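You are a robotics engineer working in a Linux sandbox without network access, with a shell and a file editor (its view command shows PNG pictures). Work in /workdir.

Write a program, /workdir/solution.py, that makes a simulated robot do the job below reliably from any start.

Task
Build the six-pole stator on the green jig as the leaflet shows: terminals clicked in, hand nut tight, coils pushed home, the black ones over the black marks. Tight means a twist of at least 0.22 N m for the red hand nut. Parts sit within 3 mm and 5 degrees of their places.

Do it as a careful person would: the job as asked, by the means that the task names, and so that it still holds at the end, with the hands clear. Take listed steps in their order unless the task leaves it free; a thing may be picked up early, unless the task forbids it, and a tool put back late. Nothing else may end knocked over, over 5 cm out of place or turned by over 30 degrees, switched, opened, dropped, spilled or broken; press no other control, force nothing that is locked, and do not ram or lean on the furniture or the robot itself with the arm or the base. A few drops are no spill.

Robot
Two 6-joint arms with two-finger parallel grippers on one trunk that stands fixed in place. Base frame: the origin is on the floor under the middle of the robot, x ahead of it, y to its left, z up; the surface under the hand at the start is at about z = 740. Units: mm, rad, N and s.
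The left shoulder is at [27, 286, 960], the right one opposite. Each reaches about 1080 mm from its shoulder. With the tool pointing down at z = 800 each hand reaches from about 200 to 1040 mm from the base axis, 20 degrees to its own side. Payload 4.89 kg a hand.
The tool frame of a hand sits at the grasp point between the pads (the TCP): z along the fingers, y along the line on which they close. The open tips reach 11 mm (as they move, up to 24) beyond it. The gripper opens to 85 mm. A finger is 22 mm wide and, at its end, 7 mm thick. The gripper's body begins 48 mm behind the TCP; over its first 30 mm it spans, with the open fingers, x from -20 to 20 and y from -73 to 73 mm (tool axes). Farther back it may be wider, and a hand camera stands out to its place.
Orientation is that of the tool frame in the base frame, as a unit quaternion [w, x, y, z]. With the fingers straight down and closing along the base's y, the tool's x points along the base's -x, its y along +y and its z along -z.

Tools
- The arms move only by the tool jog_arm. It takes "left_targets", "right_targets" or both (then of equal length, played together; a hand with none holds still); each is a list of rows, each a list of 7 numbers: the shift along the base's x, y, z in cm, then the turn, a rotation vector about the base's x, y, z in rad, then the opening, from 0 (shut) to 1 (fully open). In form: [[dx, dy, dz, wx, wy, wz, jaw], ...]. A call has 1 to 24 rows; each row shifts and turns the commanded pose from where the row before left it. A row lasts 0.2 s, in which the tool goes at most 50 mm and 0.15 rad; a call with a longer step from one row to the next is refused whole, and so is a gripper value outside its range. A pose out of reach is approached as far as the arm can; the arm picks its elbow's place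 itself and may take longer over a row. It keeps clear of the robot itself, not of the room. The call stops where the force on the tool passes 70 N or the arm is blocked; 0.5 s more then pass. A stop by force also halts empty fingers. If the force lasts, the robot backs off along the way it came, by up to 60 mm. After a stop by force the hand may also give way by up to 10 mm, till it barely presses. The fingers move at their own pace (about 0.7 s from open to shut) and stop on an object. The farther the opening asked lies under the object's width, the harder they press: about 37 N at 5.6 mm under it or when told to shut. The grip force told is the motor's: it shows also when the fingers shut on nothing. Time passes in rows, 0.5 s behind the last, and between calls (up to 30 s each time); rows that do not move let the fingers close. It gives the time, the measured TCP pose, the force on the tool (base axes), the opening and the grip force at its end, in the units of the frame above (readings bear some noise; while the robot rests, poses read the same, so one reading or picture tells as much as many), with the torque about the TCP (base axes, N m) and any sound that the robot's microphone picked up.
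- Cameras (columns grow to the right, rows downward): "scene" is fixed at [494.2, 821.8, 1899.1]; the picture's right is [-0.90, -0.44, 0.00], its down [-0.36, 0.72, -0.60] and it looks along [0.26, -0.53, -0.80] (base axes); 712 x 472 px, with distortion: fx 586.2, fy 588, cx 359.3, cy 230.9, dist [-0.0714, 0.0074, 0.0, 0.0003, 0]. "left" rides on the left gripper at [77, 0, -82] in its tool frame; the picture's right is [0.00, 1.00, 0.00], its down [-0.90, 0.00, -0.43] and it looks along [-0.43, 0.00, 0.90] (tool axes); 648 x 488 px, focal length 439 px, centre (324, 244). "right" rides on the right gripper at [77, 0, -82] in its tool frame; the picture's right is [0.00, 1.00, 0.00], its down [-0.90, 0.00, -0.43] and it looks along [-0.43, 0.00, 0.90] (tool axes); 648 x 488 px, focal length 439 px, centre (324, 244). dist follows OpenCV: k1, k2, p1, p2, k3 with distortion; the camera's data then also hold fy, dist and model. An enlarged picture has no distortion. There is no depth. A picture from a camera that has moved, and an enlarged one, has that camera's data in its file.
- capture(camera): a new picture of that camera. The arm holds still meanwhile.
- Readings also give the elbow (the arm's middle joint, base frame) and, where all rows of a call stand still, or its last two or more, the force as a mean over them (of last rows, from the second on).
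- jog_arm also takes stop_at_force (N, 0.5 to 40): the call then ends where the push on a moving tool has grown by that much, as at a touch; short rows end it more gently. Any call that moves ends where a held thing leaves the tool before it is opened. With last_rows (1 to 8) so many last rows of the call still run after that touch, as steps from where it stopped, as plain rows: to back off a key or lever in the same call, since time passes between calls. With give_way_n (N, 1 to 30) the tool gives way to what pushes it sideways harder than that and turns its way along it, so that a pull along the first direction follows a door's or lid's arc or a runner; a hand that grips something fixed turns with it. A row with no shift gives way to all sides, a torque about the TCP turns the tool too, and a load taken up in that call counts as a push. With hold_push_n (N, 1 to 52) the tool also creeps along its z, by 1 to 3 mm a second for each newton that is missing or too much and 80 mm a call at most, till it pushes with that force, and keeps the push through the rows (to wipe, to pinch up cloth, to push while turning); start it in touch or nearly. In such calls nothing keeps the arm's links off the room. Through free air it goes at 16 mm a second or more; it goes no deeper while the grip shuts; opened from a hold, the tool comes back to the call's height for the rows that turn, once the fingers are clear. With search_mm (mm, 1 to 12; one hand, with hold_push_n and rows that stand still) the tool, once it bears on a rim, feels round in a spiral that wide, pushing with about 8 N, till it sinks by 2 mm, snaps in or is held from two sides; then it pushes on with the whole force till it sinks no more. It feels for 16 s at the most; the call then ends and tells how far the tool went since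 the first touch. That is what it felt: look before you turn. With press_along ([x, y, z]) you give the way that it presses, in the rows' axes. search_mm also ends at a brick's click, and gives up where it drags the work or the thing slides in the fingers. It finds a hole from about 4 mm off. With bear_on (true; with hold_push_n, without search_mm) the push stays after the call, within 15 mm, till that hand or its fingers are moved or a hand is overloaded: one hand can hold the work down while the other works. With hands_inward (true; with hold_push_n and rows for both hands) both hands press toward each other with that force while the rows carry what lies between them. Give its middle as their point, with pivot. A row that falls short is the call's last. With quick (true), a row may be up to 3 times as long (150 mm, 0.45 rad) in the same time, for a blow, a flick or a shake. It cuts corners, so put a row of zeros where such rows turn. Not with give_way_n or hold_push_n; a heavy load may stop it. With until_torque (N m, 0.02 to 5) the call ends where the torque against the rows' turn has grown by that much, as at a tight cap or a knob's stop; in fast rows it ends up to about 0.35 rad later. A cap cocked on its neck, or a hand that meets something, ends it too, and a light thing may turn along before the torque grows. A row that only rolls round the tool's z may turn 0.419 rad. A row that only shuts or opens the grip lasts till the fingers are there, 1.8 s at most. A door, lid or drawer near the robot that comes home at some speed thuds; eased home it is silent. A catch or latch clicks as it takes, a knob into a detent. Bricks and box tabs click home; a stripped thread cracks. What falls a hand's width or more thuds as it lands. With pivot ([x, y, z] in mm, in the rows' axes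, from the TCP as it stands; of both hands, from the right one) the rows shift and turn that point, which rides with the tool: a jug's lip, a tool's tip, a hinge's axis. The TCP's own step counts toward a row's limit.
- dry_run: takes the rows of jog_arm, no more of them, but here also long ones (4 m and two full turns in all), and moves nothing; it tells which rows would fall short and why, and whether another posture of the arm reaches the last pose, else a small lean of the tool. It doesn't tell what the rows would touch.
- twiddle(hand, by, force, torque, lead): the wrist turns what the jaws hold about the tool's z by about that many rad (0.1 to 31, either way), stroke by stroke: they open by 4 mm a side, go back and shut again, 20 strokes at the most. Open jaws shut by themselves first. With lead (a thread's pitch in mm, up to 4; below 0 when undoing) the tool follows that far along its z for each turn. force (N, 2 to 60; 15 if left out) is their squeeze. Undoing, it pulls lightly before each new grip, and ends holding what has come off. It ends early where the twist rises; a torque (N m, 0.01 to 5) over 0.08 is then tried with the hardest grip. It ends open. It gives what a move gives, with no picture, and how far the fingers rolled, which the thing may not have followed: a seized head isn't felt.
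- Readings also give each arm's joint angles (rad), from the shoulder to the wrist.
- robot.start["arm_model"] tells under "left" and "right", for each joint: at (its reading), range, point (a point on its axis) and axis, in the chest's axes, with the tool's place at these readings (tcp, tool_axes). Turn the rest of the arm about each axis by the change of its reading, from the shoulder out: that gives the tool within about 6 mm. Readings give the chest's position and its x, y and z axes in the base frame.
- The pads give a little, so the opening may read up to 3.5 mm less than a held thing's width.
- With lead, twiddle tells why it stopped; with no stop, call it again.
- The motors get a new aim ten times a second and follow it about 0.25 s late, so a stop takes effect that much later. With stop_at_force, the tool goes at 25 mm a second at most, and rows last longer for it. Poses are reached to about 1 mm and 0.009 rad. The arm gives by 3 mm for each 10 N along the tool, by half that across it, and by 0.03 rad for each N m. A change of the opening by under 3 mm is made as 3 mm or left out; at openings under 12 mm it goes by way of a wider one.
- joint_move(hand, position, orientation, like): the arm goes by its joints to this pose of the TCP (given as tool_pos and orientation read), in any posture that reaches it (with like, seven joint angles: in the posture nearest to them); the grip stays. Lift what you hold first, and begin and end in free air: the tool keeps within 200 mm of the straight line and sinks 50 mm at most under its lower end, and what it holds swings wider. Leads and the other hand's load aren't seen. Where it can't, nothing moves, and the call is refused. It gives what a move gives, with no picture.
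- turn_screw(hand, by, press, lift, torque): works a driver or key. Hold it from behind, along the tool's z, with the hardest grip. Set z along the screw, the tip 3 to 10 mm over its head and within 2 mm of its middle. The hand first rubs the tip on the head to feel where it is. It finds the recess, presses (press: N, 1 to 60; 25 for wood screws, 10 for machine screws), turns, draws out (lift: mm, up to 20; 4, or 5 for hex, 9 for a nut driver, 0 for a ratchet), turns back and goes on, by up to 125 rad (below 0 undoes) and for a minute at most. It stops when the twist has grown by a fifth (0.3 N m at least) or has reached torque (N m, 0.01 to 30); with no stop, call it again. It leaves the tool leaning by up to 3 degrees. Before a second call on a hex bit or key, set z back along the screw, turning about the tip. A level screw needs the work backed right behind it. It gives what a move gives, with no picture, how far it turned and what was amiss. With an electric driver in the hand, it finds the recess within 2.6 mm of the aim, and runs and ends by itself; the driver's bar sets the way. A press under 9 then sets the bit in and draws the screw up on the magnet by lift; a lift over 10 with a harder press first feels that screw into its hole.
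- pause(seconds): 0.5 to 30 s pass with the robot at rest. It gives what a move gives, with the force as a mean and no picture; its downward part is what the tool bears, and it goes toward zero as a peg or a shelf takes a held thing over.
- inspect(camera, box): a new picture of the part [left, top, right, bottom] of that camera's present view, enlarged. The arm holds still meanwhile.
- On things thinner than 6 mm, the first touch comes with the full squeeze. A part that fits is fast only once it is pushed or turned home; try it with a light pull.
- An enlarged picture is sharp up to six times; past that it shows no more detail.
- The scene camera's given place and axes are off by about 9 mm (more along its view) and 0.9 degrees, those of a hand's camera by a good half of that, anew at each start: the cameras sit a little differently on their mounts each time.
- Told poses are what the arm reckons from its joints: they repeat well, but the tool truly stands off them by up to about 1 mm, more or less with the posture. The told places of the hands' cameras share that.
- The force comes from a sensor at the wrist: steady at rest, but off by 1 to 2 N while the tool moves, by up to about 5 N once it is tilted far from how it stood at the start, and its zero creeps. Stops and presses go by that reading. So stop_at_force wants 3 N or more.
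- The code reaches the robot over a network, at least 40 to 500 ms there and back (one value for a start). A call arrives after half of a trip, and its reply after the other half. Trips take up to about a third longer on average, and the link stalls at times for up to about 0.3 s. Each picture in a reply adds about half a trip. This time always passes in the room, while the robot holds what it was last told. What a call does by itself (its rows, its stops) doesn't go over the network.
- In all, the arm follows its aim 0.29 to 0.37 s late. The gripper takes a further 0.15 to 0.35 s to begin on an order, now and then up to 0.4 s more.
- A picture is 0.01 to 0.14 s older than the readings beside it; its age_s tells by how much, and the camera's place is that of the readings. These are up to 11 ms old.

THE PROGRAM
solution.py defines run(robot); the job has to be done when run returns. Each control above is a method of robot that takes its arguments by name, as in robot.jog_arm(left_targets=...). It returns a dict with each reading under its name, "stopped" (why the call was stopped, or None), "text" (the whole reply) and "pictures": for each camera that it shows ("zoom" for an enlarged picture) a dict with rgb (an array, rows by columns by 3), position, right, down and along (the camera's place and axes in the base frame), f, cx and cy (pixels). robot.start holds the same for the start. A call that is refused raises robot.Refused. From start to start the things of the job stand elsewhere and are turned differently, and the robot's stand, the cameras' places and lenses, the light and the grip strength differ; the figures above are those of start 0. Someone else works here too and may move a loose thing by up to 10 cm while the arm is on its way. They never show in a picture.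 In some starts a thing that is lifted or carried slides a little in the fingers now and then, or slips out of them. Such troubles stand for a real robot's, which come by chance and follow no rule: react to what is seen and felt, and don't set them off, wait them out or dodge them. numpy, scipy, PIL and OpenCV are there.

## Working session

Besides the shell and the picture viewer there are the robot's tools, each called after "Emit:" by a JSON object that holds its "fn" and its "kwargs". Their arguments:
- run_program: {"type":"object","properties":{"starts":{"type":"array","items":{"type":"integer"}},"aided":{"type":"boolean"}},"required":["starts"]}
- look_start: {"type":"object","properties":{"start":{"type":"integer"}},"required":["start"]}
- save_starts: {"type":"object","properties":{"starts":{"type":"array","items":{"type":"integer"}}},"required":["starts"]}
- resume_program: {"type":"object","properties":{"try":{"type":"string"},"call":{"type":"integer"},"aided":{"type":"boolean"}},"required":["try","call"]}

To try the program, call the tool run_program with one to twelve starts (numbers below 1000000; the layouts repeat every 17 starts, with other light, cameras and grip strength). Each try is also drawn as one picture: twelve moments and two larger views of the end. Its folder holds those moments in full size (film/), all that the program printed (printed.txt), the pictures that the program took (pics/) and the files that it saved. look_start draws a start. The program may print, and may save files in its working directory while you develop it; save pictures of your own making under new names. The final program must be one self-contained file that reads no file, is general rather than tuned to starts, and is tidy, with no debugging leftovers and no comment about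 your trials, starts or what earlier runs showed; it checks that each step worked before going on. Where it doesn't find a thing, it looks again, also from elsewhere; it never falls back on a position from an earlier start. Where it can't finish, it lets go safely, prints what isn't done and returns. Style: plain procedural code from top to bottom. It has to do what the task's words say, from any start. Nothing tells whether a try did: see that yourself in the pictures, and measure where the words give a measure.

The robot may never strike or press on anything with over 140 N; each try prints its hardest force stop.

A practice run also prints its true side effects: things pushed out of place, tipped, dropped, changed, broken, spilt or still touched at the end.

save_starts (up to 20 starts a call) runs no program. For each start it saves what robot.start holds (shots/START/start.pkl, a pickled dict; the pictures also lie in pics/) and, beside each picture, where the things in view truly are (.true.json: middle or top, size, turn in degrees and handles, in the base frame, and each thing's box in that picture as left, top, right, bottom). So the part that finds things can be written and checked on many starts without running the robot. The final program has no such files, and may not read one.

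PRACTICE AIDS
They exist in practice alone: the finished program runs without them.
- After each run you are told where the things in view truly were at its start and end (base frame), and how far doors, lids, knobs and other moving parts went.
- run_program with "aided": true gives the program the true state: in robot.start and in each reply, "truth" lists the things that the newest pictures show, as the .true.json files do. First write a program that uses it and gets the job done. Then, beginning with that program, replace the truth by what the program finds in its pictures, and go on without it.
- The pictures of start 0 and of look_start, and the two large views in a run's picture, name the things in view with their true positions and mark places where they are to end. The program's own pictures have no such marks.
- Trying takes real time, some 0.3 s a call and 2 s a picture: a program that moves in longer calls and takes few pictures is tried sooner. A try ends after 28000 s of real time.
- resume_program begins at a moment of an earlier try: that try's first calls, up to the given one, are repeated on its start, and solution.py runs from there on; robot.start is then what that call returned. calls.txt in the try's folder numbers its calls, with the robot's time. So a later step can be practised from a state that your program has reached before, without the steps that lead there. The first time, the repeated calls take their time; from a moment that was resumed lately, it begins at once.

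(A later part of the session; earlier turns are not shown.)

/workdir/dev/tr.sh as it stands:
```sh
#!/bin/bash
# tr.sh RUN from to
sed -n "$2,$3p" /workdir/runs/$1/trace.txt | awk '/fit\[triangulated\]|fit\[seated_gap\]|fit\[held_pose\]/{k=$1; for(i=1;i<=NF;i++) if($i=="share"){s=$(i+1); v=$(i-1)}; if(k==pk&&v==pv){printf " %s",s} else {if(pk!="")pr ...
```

View /workdir/runs/044_start71/film.png

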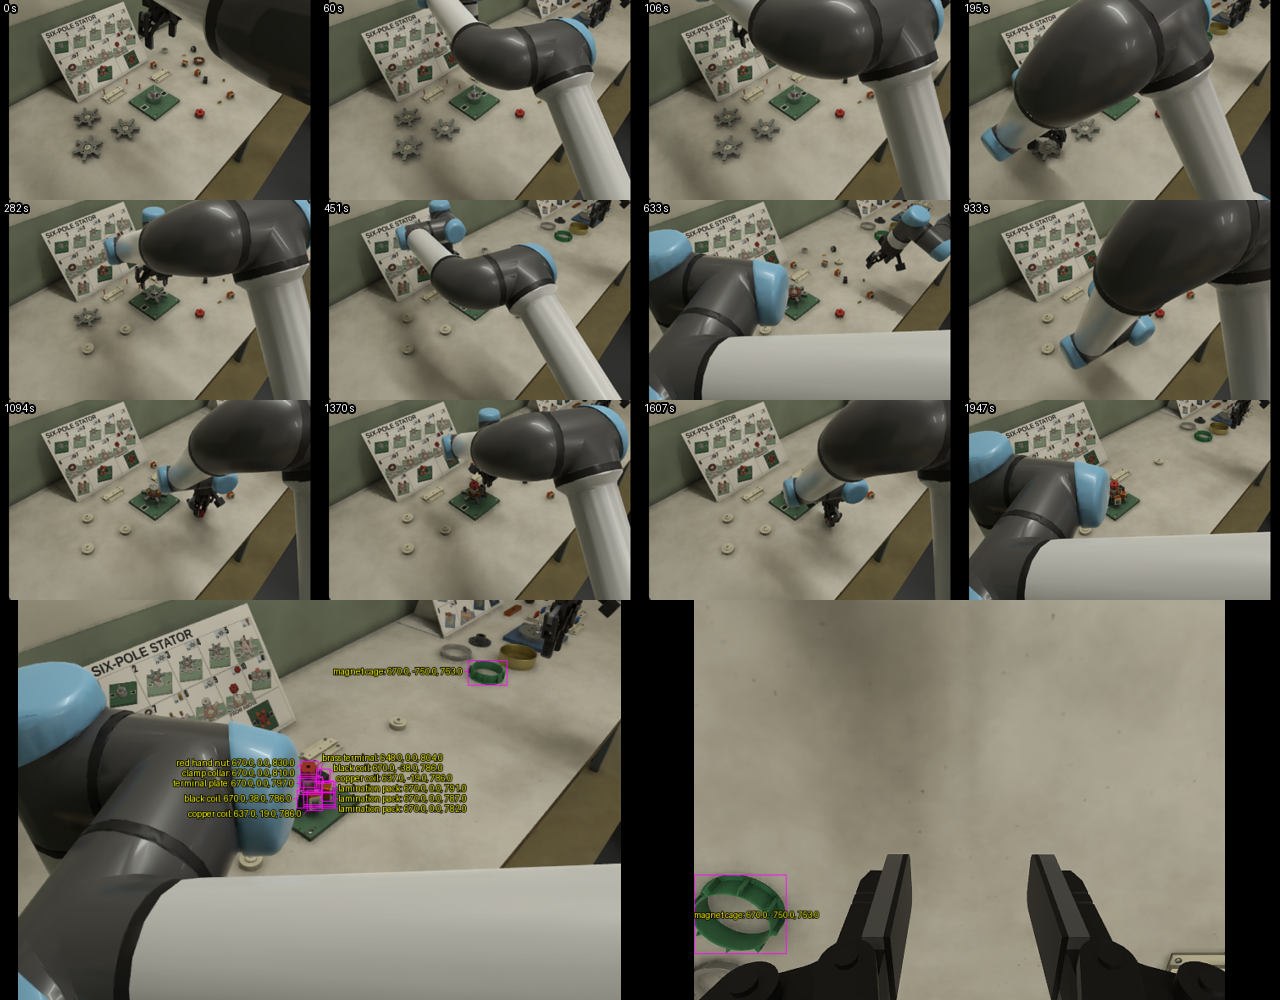

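Emit:
{"fn": "run_program", "kwargs": {"starts": [80,81,82,83,84,85,86,87,88,89], "aided": true}}

```text
start 80: the program ran to its end; ended at 1856 s after 644 calls; force stops 0; side effects: none; picture: runs/045_start80/film.png
truly, at the start (base frame, mm): lamination pack middle [740.0, 285.0, 756.0], turned -78.0 degrees; lamination pack middle [770.0, 430.0, 756.0], turned -110.0 degrees; lamination pack middle [890.0, 345.0, 756.0], turned -82.0 degrees; copper rivet middle [870.0, 201.0, 752.0], turned -28.0 degrees; copper rivet middle [852.0, 25.0, 752.0], turned -140.0 degrees; copper rivet middle [625.0, 73.0, 752.0], turned -40.0 degrees; copper coil middle [890.0, -239.0, 754.0], turned -30.0 degrees; copper coil middle [573.0, -21.0, 754.0], turned -65.0 degrees; black coil middle [774.0, -21.0, 754.0], turned -53.0 degrees; copper coil middle [906.0, -315.0, 754.0], turned 19.0 degrees; copper coil middle [827.0, -168.0, 754.0], turned 97.0 degrees; black coil middle [928.0, -174.0, 754.0], turned -94.0 degrees; terminal plate middle [805.0, -260.0, 757.0], turned -75.0 degrees; clamp collar middle [898.0, 38.0, 750.0], turned 51.0 degrees; brass terminal middle [850.0, -56.0, 749.0], turned -86.0 degrees; brass terminal middle [900.0, 104.0, 744.0], turned -83.0 degrees
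truly, at the end (base frame, mm): lamination pack middle [770.0, 100.0, 787.0], turned -90.0 degrees; lamination pack middle [770.0, 100.0, 782.0], turned -90.0 degrees; lamination pack middle [770.0, 100.0, 791.0], turned -90.0 degrees; copper rivet middle [760.0, 82.0, 786.0], turned -72.0 degrees; copper rivet middle [760.0, 119.0, 786.0], turned -49.0 degrees; copper coil middle [803.0, 119.0, 786.0], turned 30.0 degrees; copper coil middle [737.0, 82.0, 786.0], turned 30.0 degrees; black coil middle [771.0, 138.0, 786.0], turned -90.0 degrees; copper coil middle [804.0, 82.0, 786.0], turned -30.0 degrees; copper coil middle [737.0, 119.0, 786.0], turned -30.0 degrees; black coil middle [770.0, 62.0, 786.0], turned -90.0 degrees; terminal plate middle [770.0, 100.0, 797.0], turned -90.0 degrees; clamp collar middle [770.0, 101.0, 810.0], turned 44.0 degrees; brass terminal middle [781.0, 82.0, 804.0], turned 163.0 degrees; brass terminal middle [749.0, 100.0, 804.0], turned -147.0 degrees; red hand nut middle [770.0, 100.0, 830.0], turned 99.0 degrees
The stator is built.

start 81: the program ran to its end; ended at 1769 s after 725 calls; force stops 0; side effects: none; picture: runs/045_start81/film.png
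truly, at the start (base frame, mm): lamination pack middle [640.0, 235.0, 756.0], turned -78.0 degrees; lamination pack middle [670.0, 380.0, 756.0], turned -110.0 degrees; lamination pack middle [790.0, 295.0, 756.0], turned -82.0 degrees; copper rivet middle [914.0, 289.0, 752.0], turned -110.0 degrees; copper rivet middle [471.0, 13.0, 752.0], turned -85.0 degrees; copper rivet middle [615.0, -137.0, 752.0], turned 136.0 degrees; copper coil middle [764.0, 149.0, 754.0], turned 10.0 degrees; copper coil middle [555.0, 28.0, 754.0], turned 101.0 degrees; black coil middle [691.0, -102.0, 754.0], turned -133.0 degrees; copper coil middle [423.0, -217.0, 754.0], turned 151.0 degrees; copper coil middle [471.0, 120.0, 754.0], turned 157.0 degrees; black coil middle [823.0, -224.0, 754.0], turned -137.0 degrees; terminal plate middle [705.0, -310.0, 757.0], turned -75.0 degrees; clamp collar middle [792.0, 57.0, 750.0], turned 36.0 degrees; brass terminal middle [527.0, 68.0, 744.0], turned -172.0 degrees; brass terminal middle [835.0, -319.0, 744.0], turned 178.0 degrees
truly, at the end (base frame, mm): lamination pack middle [670.0, 50.0, 791.0], turned -90.0 degrees; lamination pack middle [670.0, 50.0, 782.0], turned -90.0 degrees; lamination pack middle [670.0, 50.0, 787.0], turned -90.0 degrees; copper rivet middle [659.0, 68.0, 786.0], turned -86.0 degrees; copper rivet middle [659.0, 32.0, 786.0], turned -165.0 degrees; copper coil middle [637.0, 68.0, 786.0], turned 150.0 degrees; copper coil middle [637.0, 31.0, 786.0], turned -150.0 degrees; copper coil middle [703.0, 31.0, 786.0], turned 150.0 degrees; black coil middle [669.0, 12.0, 786.0], turned -90.0 degrees; terminal plate middle [670.0, 50.0, 797.0], turned -91.0 degrees; clamp collar middle [670.0,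 50.0, 810.0], turned 29.0 degrees; brass terminal middle [648.0, 50.0, 804.0], turned 163.0 degrees; brass terminal middle [680.0, 31.0, 804.0], turned 103.0 degrees; red hand nut middle [670.0, 50.0, 830.0], turned -112.0 degrees; magnet cage middle [670.0, -700.0, 753.0], turned -90.0 degrees
The stator is built.

start 82: the program ran to its end; ended at 1634 s after 629 calls; force stops 0; side effects: none; picture: runs/045_start82/film.png
truly, at the start (base frame, mm): lamination pack middle [640.0, 235.0, 756.0], turned -78.0 degrees; lamination pack middle [670.0, 380.0, 756.0], turned -110.0 degrees; lamination pack middle [790.0, 295.0, 756.0], turned -82.0 degrees; copper rivet middle [810.0, 121.0, 757.0], turned -46.0 degrees; copper rivet middle [757.0, 178.0, 752.0], turned -60.0 degrees; copper rivet middle [849.0, -127.0, 752.0], turned 131.0 degrees; copper coil middle [677.0, -227.0, 754.0], turned -140.0 degrees; copper coil middle [615.0, -86.0, 754.0], turned 108.0 degrees; black coil middle [685.0, -106.0, 754.0], turned -159.0 degrees; copper coil middle [545.0, 96.0, 754.0], turned 15.0 degrees; copper coil middle [626.0, -217.0, 754.0], turned 77.0 degrees; black coil middle [595.0, -291.0, 754.0], turned -16.0 degrees; terminal plate middle [705.0, -310.0, 757.0], turned -75.0 degrees; clamp collar middle [574.0, -348.0, 750.0], turned 163.0 degrees; brass terminal middle [604.0, -401.0, 744.0], turned -1.0 degrees; brass terminal middle [635.0, 133.0, 744.0], turned 175.0 degrees
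truly, at the end (base frame, mm): lamination pack middle [670.0, 50.0, 791.0], turned -90.0 degrees; lamination pack middle [670.0, 50.0, 782.0], turned -90.0 degrees; lamination pack middle [670.0, 50.0, 787.0], turned -90.0 degrees; copper rivet middle [659.0, 68.0, 786.0], turned -81.0 degrees; copper rivet middle [659.0, 31.0, 786.0], turned -15.0 degrees; copper coil middle [636.0, 68.0, 786.0], turned 150.0 degrees; copper coil middle [703.0, 31.0, 786.0], turned 150.0 degrees; black coil middle [670.0, 12.0, 786.0], turned 90.0 degrees; copper coil middle [637.0, 31.0, 786.0], turned 30.0 degrees; copper coil middle [703.0, 68.0, 786.0], turned -150.0 degrees; black coil middle [670.0, 88.0, 786.0], turned -90.0 degrees; terminal plate middle [670.0, 50.0, 797.0], turned -89.0 degrees; clamp collar middle [670.0, 50.0, 810.0], turned -165.0 degrees; brass terminal middle [680.0, 69.0, 804.0], turned -151.0 degrees; brass terminal middle [648.0, 49.0, 804.0], turned 178.0 degrees; red hand nut middle [670.0, 50.0, 830.0], turned -145.0 degrees
The stator is built.

start 83: the program ran to its end; ended at 1633 s after 649 calls; force stops 0; side effects: none; picture: runs/045_start83/film.png
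truly, at the start (base frame, mm): lamination pack middle [740.0, 335.0, 756.0], turned -78.0 degrees; lamination pack middle [770.0, 480.0, 756.0], turned -110.0 degrees; lamination pack middle [890.0, 395.0, 756.0], turned -82.0 degrees; copper rivet middle [878.0, 182.0, 752.0], turned -126.0 degrees; copper rivet middle [670.0, 163.0, 752.0], turned 136.0 degrees; copper rivet middle [908.0, 141.0, 752.0], turned -95.0 degrees; copper coil middle [744.0, -59.0, 754.0], turned -78.0 degrees; copper coil middle [598.0, -5.0, 754.0], turned -87.0 degrees; black coil middle [687.0, -112.0, 754.0], turned 137.0 degrees; copper coil middle [653.0, 12.0, 754.0], turned 160.0 degrees; copper coil middle [825.0, -284.0, 754.0], turned 96.0 degrees; black coil middle [886.0, -177.0, 754.0], turned 169.0 degrees; terminal plate middle [805.0, -210.0, 757.0], turned -75.0 degrees; clamp collar middle [899.0, 98.0, 750.0], turned -137.0 degrees; brass terminal middle [646.0, 119.0, 744.0], turned -89.0 degrees; brass terminal middle [636.0, 195.0, 744.0], turned -89.0 degrees
truly, at the end (base frame, mm): lamination pack middle [770.0, 150.0, 791.0], turned -90.0 degrees; lamination pack middle [770.0, 150.0, 782.0], turned -90.0 degrees; lamination pack middle [770.0, 150.0, 787.0], turned -90.0 degrees; copper rivet middle [760.0, 132.0, 786.0], turned -131.0 degrees; copper rivet middle [759.0, 169.0, 786.0], turned 109.0 degrees; copper coil middle [803.0, 131.0, 786.0], turned -30.0 degrees; copper coil middle [803.0, 169.0, 786.0], turned 30.0 degrees; black coil middle [770.0, 112.0, 786.0], turned 90.0 degrees; copper coil middle [737.0, 131.0, 786.0], turned -150.0 degrees; copper coil middle [737.0, 169.0, 786.0], turned 150.0 degrees; black coil middle [770.0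, 188.0, 786.0], turned 90.0 degrees; terminal plate middle [770.0, 150.0, 797.0], turned -89.0 degrees; clamp collar middle [770.0, 151.0, 810.0], turned -144.0 degrees; brass terminal middle [749.0, 150.0, 804.0], turned 176.0 degrees; brass terminal middle [781.0, 169.0, 804.0], turned -158.0 degrees; red hand nut middle [770.0, 150.0, 830.0], turned 157.0 degrees
The stator is built.

start 84: the program ran to its end; ended at 2019 s after 736 calls; force stops 0; side effects: none; picture: runs/045_start84/film.png
truly, at the start (base frame, mm): lamination pack middle [640.0, 235.0, 756.0], turned -78.0 degrees; lamination pack middle [670.0, 380.0, 756.0], turned -110.0 degrees; lamination pack middle [790.0, 295.0, 756.0], turned -82.0 degrees; copper rivet middle [895.0, 358.0, 752.0], turned -24.0 degrees; copper rivet middle [782.0, 449.0, 752.0], turned 179.0 degrees; copper rivet middle [535.0, -41.0, 752.0], turned -70.0 degrees; copper coil middle [550.0, -119.0, 754.0], turned 147.0 degrees; copper coil middle [614.0, -265.0, 754.0], turned -107.0 degrees; black coil middle [550.0, -1.0, 754.0], turned -112.0 degrees; copper coil middle [482.0, -258.0, 754.0], turned -73.0 degrees; copper coil middle [684.0, -158.0, 754.0], turned -177.0 degrees; black coil middle [673.0, -65.0, 754.0], turned 135.0 degrees; terminal plate middle [705.0, -310.0, 757.0], turned -75.0 degrees; clamp collar middle [635.0, -391.0, 750.0], turned 173.0 degrees; brass terminal middle [802.0, -7.0, 744.0], turned -167.0 degrees; brass terminal middle [804.0, 88.0, 749.0], turned -7.0 degrees
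truly, at the end (base frame, mm): lamination pack middle [670.0, 50.0, 791.0], turned -90.0 degrees; lamination pack middle [670.0, 50.0, 782.0], turned -90.0 degrees; lamination pack middle [670.0, 50.0, 787.0], turned -90.0 degrees; copper rivet middle [659.0, 68.0, 786.0], turned 143.0 degrees; copper rivet middle [659.0, 32.0, 786.0], turned -18.0 degrees; copper coil middle [703.0, 31.0, 786.0], turned 150.0 degrees; copper coil middle [637.0, 68.0, 786.0], turned -30.0 degrees; black coil middle [670.0, 88.0, 786.0], turned -90.0 degrees; copper coil middle [637.0, 31.0, 786.0], turned 30.0 degrees; copper coil middle [703.0, 68.0, 786.0], turned -150.0 degrees; black coil middle [670.0, 12.0, 786.0], turned 90.0 degrees; terminal plate middle [670.0, 50.0, 797.0], turned -90.0 degrees; clamp collar middle [670.0, 50.0, 810.0], turned -158.0 degrees; brass terminal middle [648.0, 50.0, 804.0], turned 166.0 degrees; brass terminal middle [680.0, 68.0, 804.0], turned 134.0 degrees; red hand nut middle [670.0, 50.0, 830.0], turned 99.0 degrees
The stator is built.

start 85: the program ran to its end; ended at 2024 s after 757 calls; force stops 0; side effects: none; picture: runs/045_start85/film.png
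truly, at the start (base frame, mm): lamination pack middle [790.0, 285.0, 756.0], turned -78.0 degrees; lamination pack middle [820.0, 430.0, 756.0], turned -110.0 degrees; lamination pack middle [940.0, 345.0, 756.0], turned -82.0 degrees; copper rivet middle [923.0, 127.0, 752.0], turned 12.0 degrees; copper rivet middle [985.0, 36.0, 752.0], turned 134.0 degrees; copper rivet middle [732.0, 189.0, 752.0], turned 177.0 degrees; copper coil middle [795.0, -59.0, 754.0], turned -180.0 degrees; copper coil middle [715.0, 68.0, 754.0], turned 167.0 degrees; black coil middle [718.0, -260.0, 754.0], turned -88.0 degrees; copper coil middle [884.0, 235.0, 754.0], turned -149.0 degrees; copper coil middle [807.0, -168.0, 754.0], turned 84.0 degrees; black coil middle [1032.0, -149.0, 754.0], turned 109.0 degrees; terminal plate middle [855.0, -260.0, 757.0], turned -75.0 degrees; clamp collar middle [847.0, -7.0, 750.0], turned 55.0 degrees; brass terminal middle [705.0, -144.0, 744.0], turned -64.0 degrees; brass terminal middle [799.0, -121.0, 744.0], turned 44.0 degrees
truly, at the end (base frame, mm): lamination pack middle [820.0, 100.0, 791.0], turned -90.0 degrees; lamination pack middle [820.0, 99.0, 782.0], turned -90.0 degrees; lamination pack middle [820.0, 100.0, 787.0], turned -90.0 degrees; copper rivet middle [809.0, 118.0, 786.0], turned -34.0 degrees; copper rivet middle [809.0, 81.0, 786.0], turned -135.0 degrees; copper coil middle [787.0, 118.0, 786.0], turned 150.0 degrees; copper coil middle [854.0, 81.0, 786.0], turned 150.0 degrees; black coil middle [820.0, 138.0, 786.0], turned -90.0 degrees; copper coil middle [787.0, 80.0, 786.0], turned -150.0 degrees; copper coil middle [853.0, 119.0, 786.0], turned 30.0 degrees; black coil middle [820.0, 61.0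, 786.0], turned 90.0 degrees; terminal plate middle [820.0, 100.0, 797.0], turned -90.0 degrees; clamp collar middle [820.0, 100.0, 810.0], turned 88.0 degrees; brass terminal middle [830.0, 81.0, 804.0], turned 152.0 degrees; brass terminal middle [830.0, 118.0, 804.0], turned -150.0 degrees; brass terminal middle [798.0, 100.0, 804.0], turned -179.0 degrees
The stator is built.

start 86: the program ran to its end; ended at 1589 s after 640 calls; force stops 0; side effects: none; picture: runs/045_start86/film.png
truly, at the start (base frame, mm): lamination pack middle [640.0, 185.0, 756.0], turned -78.0 degrees; lamination pack middle [670.0, 330.0, 756.0], turned -110.0 degrees; lamination pack middle [790.0, 245.0, 756.0], turned -82.0 degrees; copper rivet middle [766.0, 147.0, 752.0], turned 19.0 degrees; copper rivet middle [714.0, -83.0, 752.0], turned 23.0 degrees; copper rivet middle [622.0, -83.0, 752.0], turned 18.0 degrees; copper coil middle [842.0, -338.0, 754.0], turned 136.0 degrees; copper coil middle [804.0, -62.0, 754.0], turned -41.0 degrees; black coil middle [515.0, -229.0, 754.0], turned 169.0 degrees; copper coil middle [561.0, -64.0, 754.0], turned 122.0 degrees; copper coil middle [705.0, -218.0, 754.0], turned 1.0 degrees; black coil middle [844.0, -10.0, 754.0], turned 129.0 degrees; terminal plate middle [705.0, -360.0, 757.0], turned -75.0 degrees; clamp collar middle [458.0, -46.0, 750.0], turned -123.0 degrees; brass terminal middle [617.0, -232.0, 744.0], turned -27.0 degrees; brass terminal middle [543.0, 14.0, 744.0], turned 83.0 degrees
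truly, at the end (base frame, mm): lamination pack middle [670.0, 0.0, 791.0], turned -90.0 degrees; lamination pack middle [670.0, 0.0, 782.0], turned -90.0 degrees; lamination pack middle [670.0, 0.0, 787.0], turned -90.0 degrees; copper rivet middle [691.0, -1.0, 786.0], turned -6.0 degrees; copper rivet middle [659.0, -19.0, 786.0], turned 67.0 degrees; copper rivet middle [660.0, 18.0, 786.0], turned 14.0 degrees; copper coil middle [637.0, -19.0, 786.0], turned -150.0 degrees; copper coil middle [703.0, 19.0, 786.0], turned 30.0 degrees; black coil middle [670.0, 38.0, 786.0], turned 90.0 degrees; copper coil middle [703.0, -19.0, 786.0], turned 150.0 degrees; copper coil middle [637.0, 19.0, 786.0], turned -30.0 degrees; black coil middle [670.0, -38.0, 786.0], turned 90.0 degrees; terminal plate middle [670.0, 0.0, 797.0], turned -91.0 degrees; clamp collar middle [670.0, 1.0, 810.0], turned -119.0 degrees; brass terminal middle [681.0, 18.0, 804.0], turned -163.0 degrees; brass terminal middle [649.0, 0.0, 804.0], turned 138.0 degrees
The stator is built.

start 87: the program ran to its end; ended at 1614 s after 623 calls; force stops 0; side effects: none; picture: runs/045_start87/film.png
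truly, at the start (base frame, mm): lamination pack middle [690.0, 235.0, 756.0], turned -78.0 degrees; lamination pack middle [720.0, 380.0, 756.0], turned -110.0 degrees; lamination pack middle [840.0, 295.0, 756.0], turned -82.0 degrees; copper rivet middle [839.0, -228.0, 752.0], turned -44.0 degrees; copper rivet middle [511.0, -6.0, 752.0], turned -69.0 degrees; copper rivet middle [827.0, 2.0, 752.0], turned 179.0 degrees; copper coil middle [750.0, -207.0, 754.0], turned 130.0 degrees; copper coil middle [602.0, 132.0, 754.0], turned -28.0 degrees; black coil middle [882.0, -229.0, 754.0], turned -33.0 degrees; copper coil middle [816.0, 203.0, 754.0], turned 114.0 degrees; copper coil middle [605.0, 29.0, 754.0], turned -94.0 degrees; black coil middle [674.0, -228.0, 754.0], turned -161.0 degrees; terminal plate middle [755.0, -310.0, 757.0], turned -75.0 degrees; clamp collar middle [692.0, -120.0, 750.0], turned -18.0 degrees; brass terminal middle [838.0, 38.0, 744.0], turned -17.0 degrees; brass terminal middle [741.0, 143.0, 744.0], turned -60.0 degrees
truly, at the end (base frame, mm): lamination pack middle [720.0, 50.0, 787.0], turned -90.0 degrees; lamination pack middle [720.0, 50.0, 782.0], turned -90.0 degrees; lamination pack middle [720.0, 50.0, 791.0], turned -90.0 degrees; copper rivet middle [709.0, 31.0, 786.0], turned -19.0 degrees; copper rivet middle [710.0, 68.0, 786.0], turned 160.0 degrees; copper coil middle [754.0, 31.0, 786.0], turned 150.0 degrees; copper coil middle [687.0, 68.0, 786.0], turned -30.0 degrees; black coil middle [720.0, 88.0, 786.0], turned 90.0 degrees; copper coil middle [687.0, 31.0, 786.0], turned -150.0 degrees; copper coil middle [754.0, 68.0, 786.0], turned 30.0 degrees; black coil middle [721.0, 12.0, 786.0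], turned 90.0 degrees; terminal plate middle [720.0, 50.0, 797.0], turned -92.0 degrees; clamp collar middle [720.0, 50.0, 810.0], turned -4.0 degrees; brass terminal middle [730.0, 31.0, 804.0], turned 150.0 degrees; brass terminal middle [698.0, 50.0, 804.0], turned 117.0 degrees; red hand nut middle [720.0, 50.0, 830.0], turned -18.0 degrees
The stator is built.

start 88: the program ran to its end; ended at 1766 s after 655 calls; force stops 0; side effects: none; picture: runs/045_start88/film.png
truly, at the start (base frame, mm): lamination pack middle [640.0, 185.0, 756.0], turned -78.0 degrees; lamination pack middle [670.0, 330.0, 756.0], turned -110.0 degrees; lamination pack middle [790.0, 245.0, 756.0], turned -82.0 degrees; copper rivet middle [778.0, -20.0, 752.0], turned 142.0 degrees; copper rivet middle [858.0, 110.0, 757.0], turned -61.0 degrees; copper rivet middle [845.0, -7.0, 752.0], turned 42.0 degrees; copper coil middle [651.0, -273.0, 754.0], turned 6.0 degrees; copper coil middle [454.0, -238.0, 754.0], turned 157.0 degrees; black coil middle [593.0, -251.0, 754.0], turned 35.0 degrees; copper coil middle [741.0, -290.0, 754.0], turned -69.0 degrees; copper coil middle [843.0, -179.0, 754.0], turned -4.0 degrees; black coil middle [792.0, -430.0, 754.0], turned 64.0 degrees; terminal plate middle [705.0, -360.0, 757.0], turned -75.0 degrees; clamp collar middle [897.0, -319.0, 750.0], turned 134.0 degrees; brass terminal middle [470.0, -178.0, 744.0], turned 72.0 degrees; brass terminal middle [537.0, -322.0, 744.0], turned -59.0 degrees
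truly, at the end (base frame, mm): lamination pack middle [670.0, 0.0, 787.0], turned -90.0 degrees; lamination pack middle [670.0, 0.0, 782.0], turned -90.0 degrees; lamination pack middle [670.0, 0.0, 791.0], turned -90.0 degrees; copper rivet middle [659.0, -18.0, 786.0], turned -175.0 degrees; copper rivet middle [659.0, 19.0, 786.0], turned -78.0 degrees; copper coil middle [637.0, 19.0, 786.0], turned -30.0 degrees; copper coil middle [637.0, -18.0, 786.0], turned -150.0 degrees; copper coil middle [703.0, -18.0, 786.0], turned -30.0 degrees; black coil middle [670.0, -38.0, 786.0], turned -90.0 degrees; terminal plate middle [670.0, 0.0, 797.0], turned -91.0 degrees; clamp collar middle [670.0, 0.0, 810.0], turned 166.0 degrees; brass terminal middle [648.0, 0.0, 804.0], turned 150.0 degrees; red hand nut middle [670.0, 0.0, 830.0], turned 39.0 degrees; magnet cage middle [670.0, -750.0, 753.0], turned -90.0 degrees
The stator is built.

start 89: the program ran to its end; ended at 1764 s after 648 calls; force stops 0; side effects: none; picture: runs/045_start89/film.png
truly, at the start (base frame, mm): lamination pack middle [690.0, 235.0, 756.0], turned -78.0 degrees; lamination pack middle [720.0, 380.0, 756.0], turned -110.0 degrees; lamination pack middle [840.0, 295.0, 756.0], turned -82.0 degrees; copper rivet middle [896.0, 101.0, 757.0], turned -117.0 degrees; copper rivet middle [635.0, 107.0, 752.0], turned -28.0 degrees; copper rivet middle [749.0, -143.0, 752.0], turned 78.0 degrees; copper coil middle [595.0, -31.0, 754.0], turned -125.0 degrees; copper coil middle [513.0, -116.0, 754.0], turned 58.0 degrees; black coil middle [915.0, -313.0, 754.0], turned 13.0 degrees; copper coil middle [567.0, 111.0, 754.0], turned 80.0 degrees; copper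 coil middle [874.0, -45.0, 754.0], turned -57.0 degrees; black coil middle [742.0, -233.0, 754.0], turned 49.0 degrees; terminal plate middle [755.0, -310.0, 757.0], turned -75.0 degrees; clamp collar middle [635.0, -125.0, 750.0], turned 127.0 degrees; brass terminal middle [935.0, -155.0, 744.0], turned 40.0 degrees; brass terminal middle [674.0, -72.0, 744.0], turned 160.0 degrees
truly, at the end (base frame, mm): lamination pack middle [720.0, 50.0, 791.0], turned -90.0 degrees; lamination pack middle [720.0, 50.0, 782.0], turned -90.0 degrees; lamination pack middle [720.0, 50.0, 787.0], turned -90.0 degrees; copper rivet middle [710.0, 32.0, 786.0], turned -68.0 degrees; copper rivet middle [710.0, 68.0, 786.0], turned -51.0 degrees; copper rivet middle [741.0, 50.0, 786.0], turned 87.0 degrees; copper coil middle [687.0, 69.0, 786.0], turned 150.0 degrees; copper coil middle [754.0, 31.0, 786.0], turned 150.0 degrees; black coil middle [720.0, 88.0, 786.0], turned 90.0 degrees; copper coil middle [753.0, 69.0, 786.0], turned -150.0 degrees; copper coil middle [687.0, 31.0, 786.0], turned 30.0 degrees; black coil middle [721.0, 12.0, 786.0], turned 90.0 degrees; terminal plate middle [720.0, 50.0, 797.0], turned -89.0 degrees; clamp collar middle [720.0, 50.0, 810.0], turned 149.0 degrees; brass terminal middle [699.0, 50.0, 804.0], turned -179.0 degrees; brass terminal middle [731.0, 69.0, 804.0], turned -153.0 degrees
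The stator is built.
```

```bash
cd /workdir; python3 dev/sum.py runs/045_start*/ | grep -v "stops so far" | grep -v "build pl/" | grep -v "seated_gap (1\." | cut -c1-150 | head -120; cp -r src dev/old/v9
```

```text
== runs/045_start80/ The stator is built.
 L1062 [17:copper coil] < seated_gap None cpu0
== runs/045_start81/ The stator is built.
 L49 [0:pack] #70 jog_arm left pos[669.3, 222.1, 809.2] open 54.5 row 7 left: the held thing left the tool
 L52 [0:pack] < slide_in False cpu0
 L53 [0:pack] > search pack [668.86 222.8  789.02] t=161.8 call=71
 L133 [2:pack] > search pack t=285.5 call=125
 L136 [2:pack] < stray_on_work None cpu0
 L393 [7:terminal] #288 jog_arm right pos[503.6, -97.2, 821.6] open 0.0 row 12 right: the held thing left the tool
 L395 [7:terminal] < hand_over False cpu0
 L396 [7:terminal] > search terminal [502.28 -91.73 802.31] t=631.6 call=289
 L802 [12:black coil] < seated_gap None cpu0
 L1111 [17:copper coil] < pick_up False cpu0
 L1112 [17:copper coil] > search copper coil [ 421.02 -217.34  754.86] t=1650.5 call=668
== runs/045_start82/ The stator is built.
 L484 [9:terminal] ! plan <terminal [634.9 133.7 745.4] up[ 1.  0. -0.] s1.00 rise0.17> rel [-35.  83. -36.] shift pl/0318.pkl
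 L696 [12:black coil] < pick_up False cpu0
 L697 [12:black coil] > search black coil [ 684.85 -104.78  755.52] t=1167.1 call=434
== runs/045_start83/ The stator is built.
== runs/045_start84/ The stator is built.
 L129 [2:pack] #118 jog_arm left pos[653.6, 148.3, 844.7] open 54.3 row 5 left: the held thing left the tool
 L132 [2:pack] < slide_in False cpu0
 L133 [2:pack] > search pack [652.41 148.64 824.86] t=305.5 call=119
 L140 [2:pack] < stray_on_work <pack [629.9 217.2 758.3] up[-0.26  0.17  0.95] s1.00 rise0.00> cpu54
 L212 [3:rivet] < seated_gap (2.13, 0.02) cpu0
 L615 [10:collar] > search collar t=985.3 call=384
 L617 [10:collar] < examine None cpu2
 L620 [10:collar] < examine None cpu2
 L623 [10:collar] < stray_on_work None cpu0
 L626 [10:collar] < examine None cpu2
 L630 [10:collar] < examine None cpu2
 L634 [10:collar] < examine None cpu2
 L639 [10:collar] < examine None cpu2
 L644 [10:collar] < examine None cpu2
 L647 [10:collar] < examine None cpu2
== runs/045_start85/ The stator is built.
 L89 [1:pack] #94 jog_arm left pos[841.5, 144.1, 874.9] open 53.1 row 11 left: the held thing left the tool
 L92 [1:pack] < slide_in False cpu0
 L93 [1:pack] > search pack [840.75 144.26 855.13] t=226.2 call=95
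 L102 [1:pack] < stray_on_work <pack [854.5 191.7 764.2] up[-0.17  0.1   0.98] s1.00 rise0.00> cpu58
 L160 [2:pack] #138 jog_arm left pos[820.9, 100.7, 848.4] open 54.4 row 12 left: the held thing left the tool
 L163 [2:pack] < slide_in False cpu0
 L171 [2:pack] < seated_gap None cpu0
 L178 [2:pack] < seated_gap None cpu0
 L185 [2:pack] < seated_gap None cpu0
 L192 [2:pack] < seated_gap None cpu0
 L193 [2:pack] < finish False cpu1
 L194 [2:pack] > search pack [819.87 100.76 829.29] t=385.2 call=150
 L204 [2:pack] < stray_on_work <pack [826.3 105.  800.2] up[ 0.16 -0.11  0.98] s1.00 rise0.00> cpu60
 L507 [7:terminal] < seated_gap (2.16, 0.01) cpu0
 L1045 [16:copper coil] #671 jog_arm left pos[761.8, 133.3, 898.8] open 16.8 row 11 left: the held thing left the tool
 L1048 [16:copper coil] < slide_in False cpu0
 L1056 [16:copper coil] < seated_gap None cpu0
 L1063 [16:copper coil] < seated_gap None cpu0
 L1070 [16:copper coil] < seated_gap None cpu0
 L1077 [16:copper coil] < seated_gap None cpu0
 L1078 [16:copper coil] < finish False cpu1
 L1079 [16:copper coil] > search copper coil [760.98 132.89 879.34] t=1832.2 call=683
 L1089 [16:copper coil] < stray_on_work <copper coil [757.6 232.8 754.7] up[-0.  0.  1.] s1.00 rise0.56> cpu33
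== runs/045_start86/ The stator is built.
== runs/045_start87/ The stator is built.
 L515 [9:terminal] ! plan <terminal [740.7 142.2 745.4] up[ 1. -0. -0.] s1.00 rise0.12> rel [ 21.  93. -36.] shift pl/0321.pkl
== runs/045_start88/ The stator is built.
 L961 [15:copper coil] < pick_up False cpu0
 L962 [15:copper coil] > search copper coil [ 741.93 -289.65  755.26] t=1516.9 call=554
== runs/045_start89/ The stator is built.
 L139 [2:pack] < pick_up False cpu0
 L140 [2:pack] > search pack [691.39 238.5  758.52] t=292.4 call=118
```

```bash
cd /workdir; dev/tr.sh 045_start84 610 665 170; grep -n "collar" runs/045_start84/trace.txt | head -8 | cut -c1-200
```

```text
   fit[seated_gap] v144 0.54
  < seated_gap (0.16, 0.01) cpu0
 < finish True cpu0
< do_step True cpu6
> do_step <step collar [ 0.  0. 20.]> t=970.5 call=378
 > search collar t=985.3 call=384
  > examine <collar [786.4 294.9 750.9] up[0. 0. 1.] s0.61 rise0.00> t=990.7 call=386
  < examine None cpu2
  > examine <collar [668.3 379.4 750.9] up[ 0. -0.  1.] s0.54 rise0.00> t=1001.2 call=391
   fit[triangulated] v154 0.24
  < examine None cpu2
  > stray_on_work collar t=1020.3 call=400
   strays 157 []
  < stray_on_work None cpu0
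  > examine <collar [638.8 235.5 750.9] up[ 0. -0.  1.] s0.61 rise0.00> t=1041.5 call=408
   fit[triangulated] v163 0.29
  < examine None cpu2
  > examine <collar [ 703.4 -311.2  750.9] up[ 0. -0.  1.] s0.55 rise0.00> t=1060.8 call=416
   fit[triangulated] v167 0.29 0.32
  < examine None cpu2
  > examine <collar [764.3 -47.5 756.9] up[ 1. -0. -0.] s0.51 rise0.00> t=1153.2 call=456
   fit[triangulated] v186 0.38 0.38
  < examine None cpu2
  > examine <collar [825.2 169.8 750.9] up[0. 0. 1.] s0.28 rise0.00> t=1162.8 call=461
   fit[triangulated] v189 0.36 0.33 0.42
  < examine None cpu2
  > examine <collar [ 761.5 -145.1  756.9] up[ 1.  0. -0.] s0.45 rise0.00> t=1196.6 call=475
   fit[triangulated] v196 0.26 0.28 0.27
  < examine None cpu2
  > examine <collar [761.5 -89.3 756.9] up[1. 0. 0.] s0.40 rise0.00> t=1205.9 call=480
   fit[triangulated] v199 0.25
  < examine None cpu2
  > examine <collar [ 632.8 -392.   750.8] up[ 0. -0.  1.] s0.78 rise0.00> t=1241.1 call=493
   fit[triangulated] v205 0.94 0.94 0.93 0.94
  < examine <collar [ 632.9 -391.9  750.9] up[ 0. -0.  1.] s1.00 rise-0.18> cpu2
 < search <collar [ 632.9 -391.9  750.9] up[ 0. -0.  1.] s1.00 rise-0.18> cpu54
 < best_move (<right w32.0 o45.0 c0.0 tilt0 tool[ 633. -392.  774.] G[ 0.   0.  33.5]>, <right w32.0 o45.0 c0.5 tilt0 tool[668.  50. 840.] G[ 0.   0.  33.5]>) cpu0
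 > pick_up <collar [ 632.9 -391.9  750.9] up[ 0. -0.  1.] s1.00 rise-0.18> <right w32.0 o45.0 c0.0 tilt0 tool[ 633. -392.  774.] G[ 0.   0.  33.5]> t=1250.3 call=498
  #501 right {'sf': 5.0} pos[635.8, -392.2, 773.8] F[-0.8, 0.0, 0.4] open 45.2 g0.0  
  #502 right {} pos[635.8, -392.2, 773.9] F[-1.1, 0.1, 1.1] open 31.9 g35.0  
  #503 right {'sf': 15.0} pos[635.8, -392.0, 803.9] F[-1.5, -0.4, -0.3] open 31.9 g35.3  
 < pick_up True cpu0
   fit[held_pose] v207 0.95
614:> do_step <step collar [ 0.  0. 20.]> t=970.5 call=378
615: > search collar t=985.3 call=384
616:  > examine <collar [786.4 294.9 750.9] up[0. 0. 1.] s0.61 rise0.00> t=990.7 call=386
618:  > examine <collar [668.3 379.4 750.9] up[ 0. -0.  1.] s0.54 rise0.00> t=1001.2 call=391
619:   fit[triangulated] collar v154 share 0.24 moved [ 0.02 -0.21 -0.61] [-0.6 -0.   1. ]
621:  > stray_on_work collar t=1020.3 call=400
624:  > examine <collar [638.8 235.5 750.9] up[ 0. -0.  1.] s0.61 rise0.00> t=1041.5 call=408
625:   fit[triangulated] collar v163 share 0.29 moved [ 0.14  0.25 -0.17] [ 0.8  0.1 -0.8]
```

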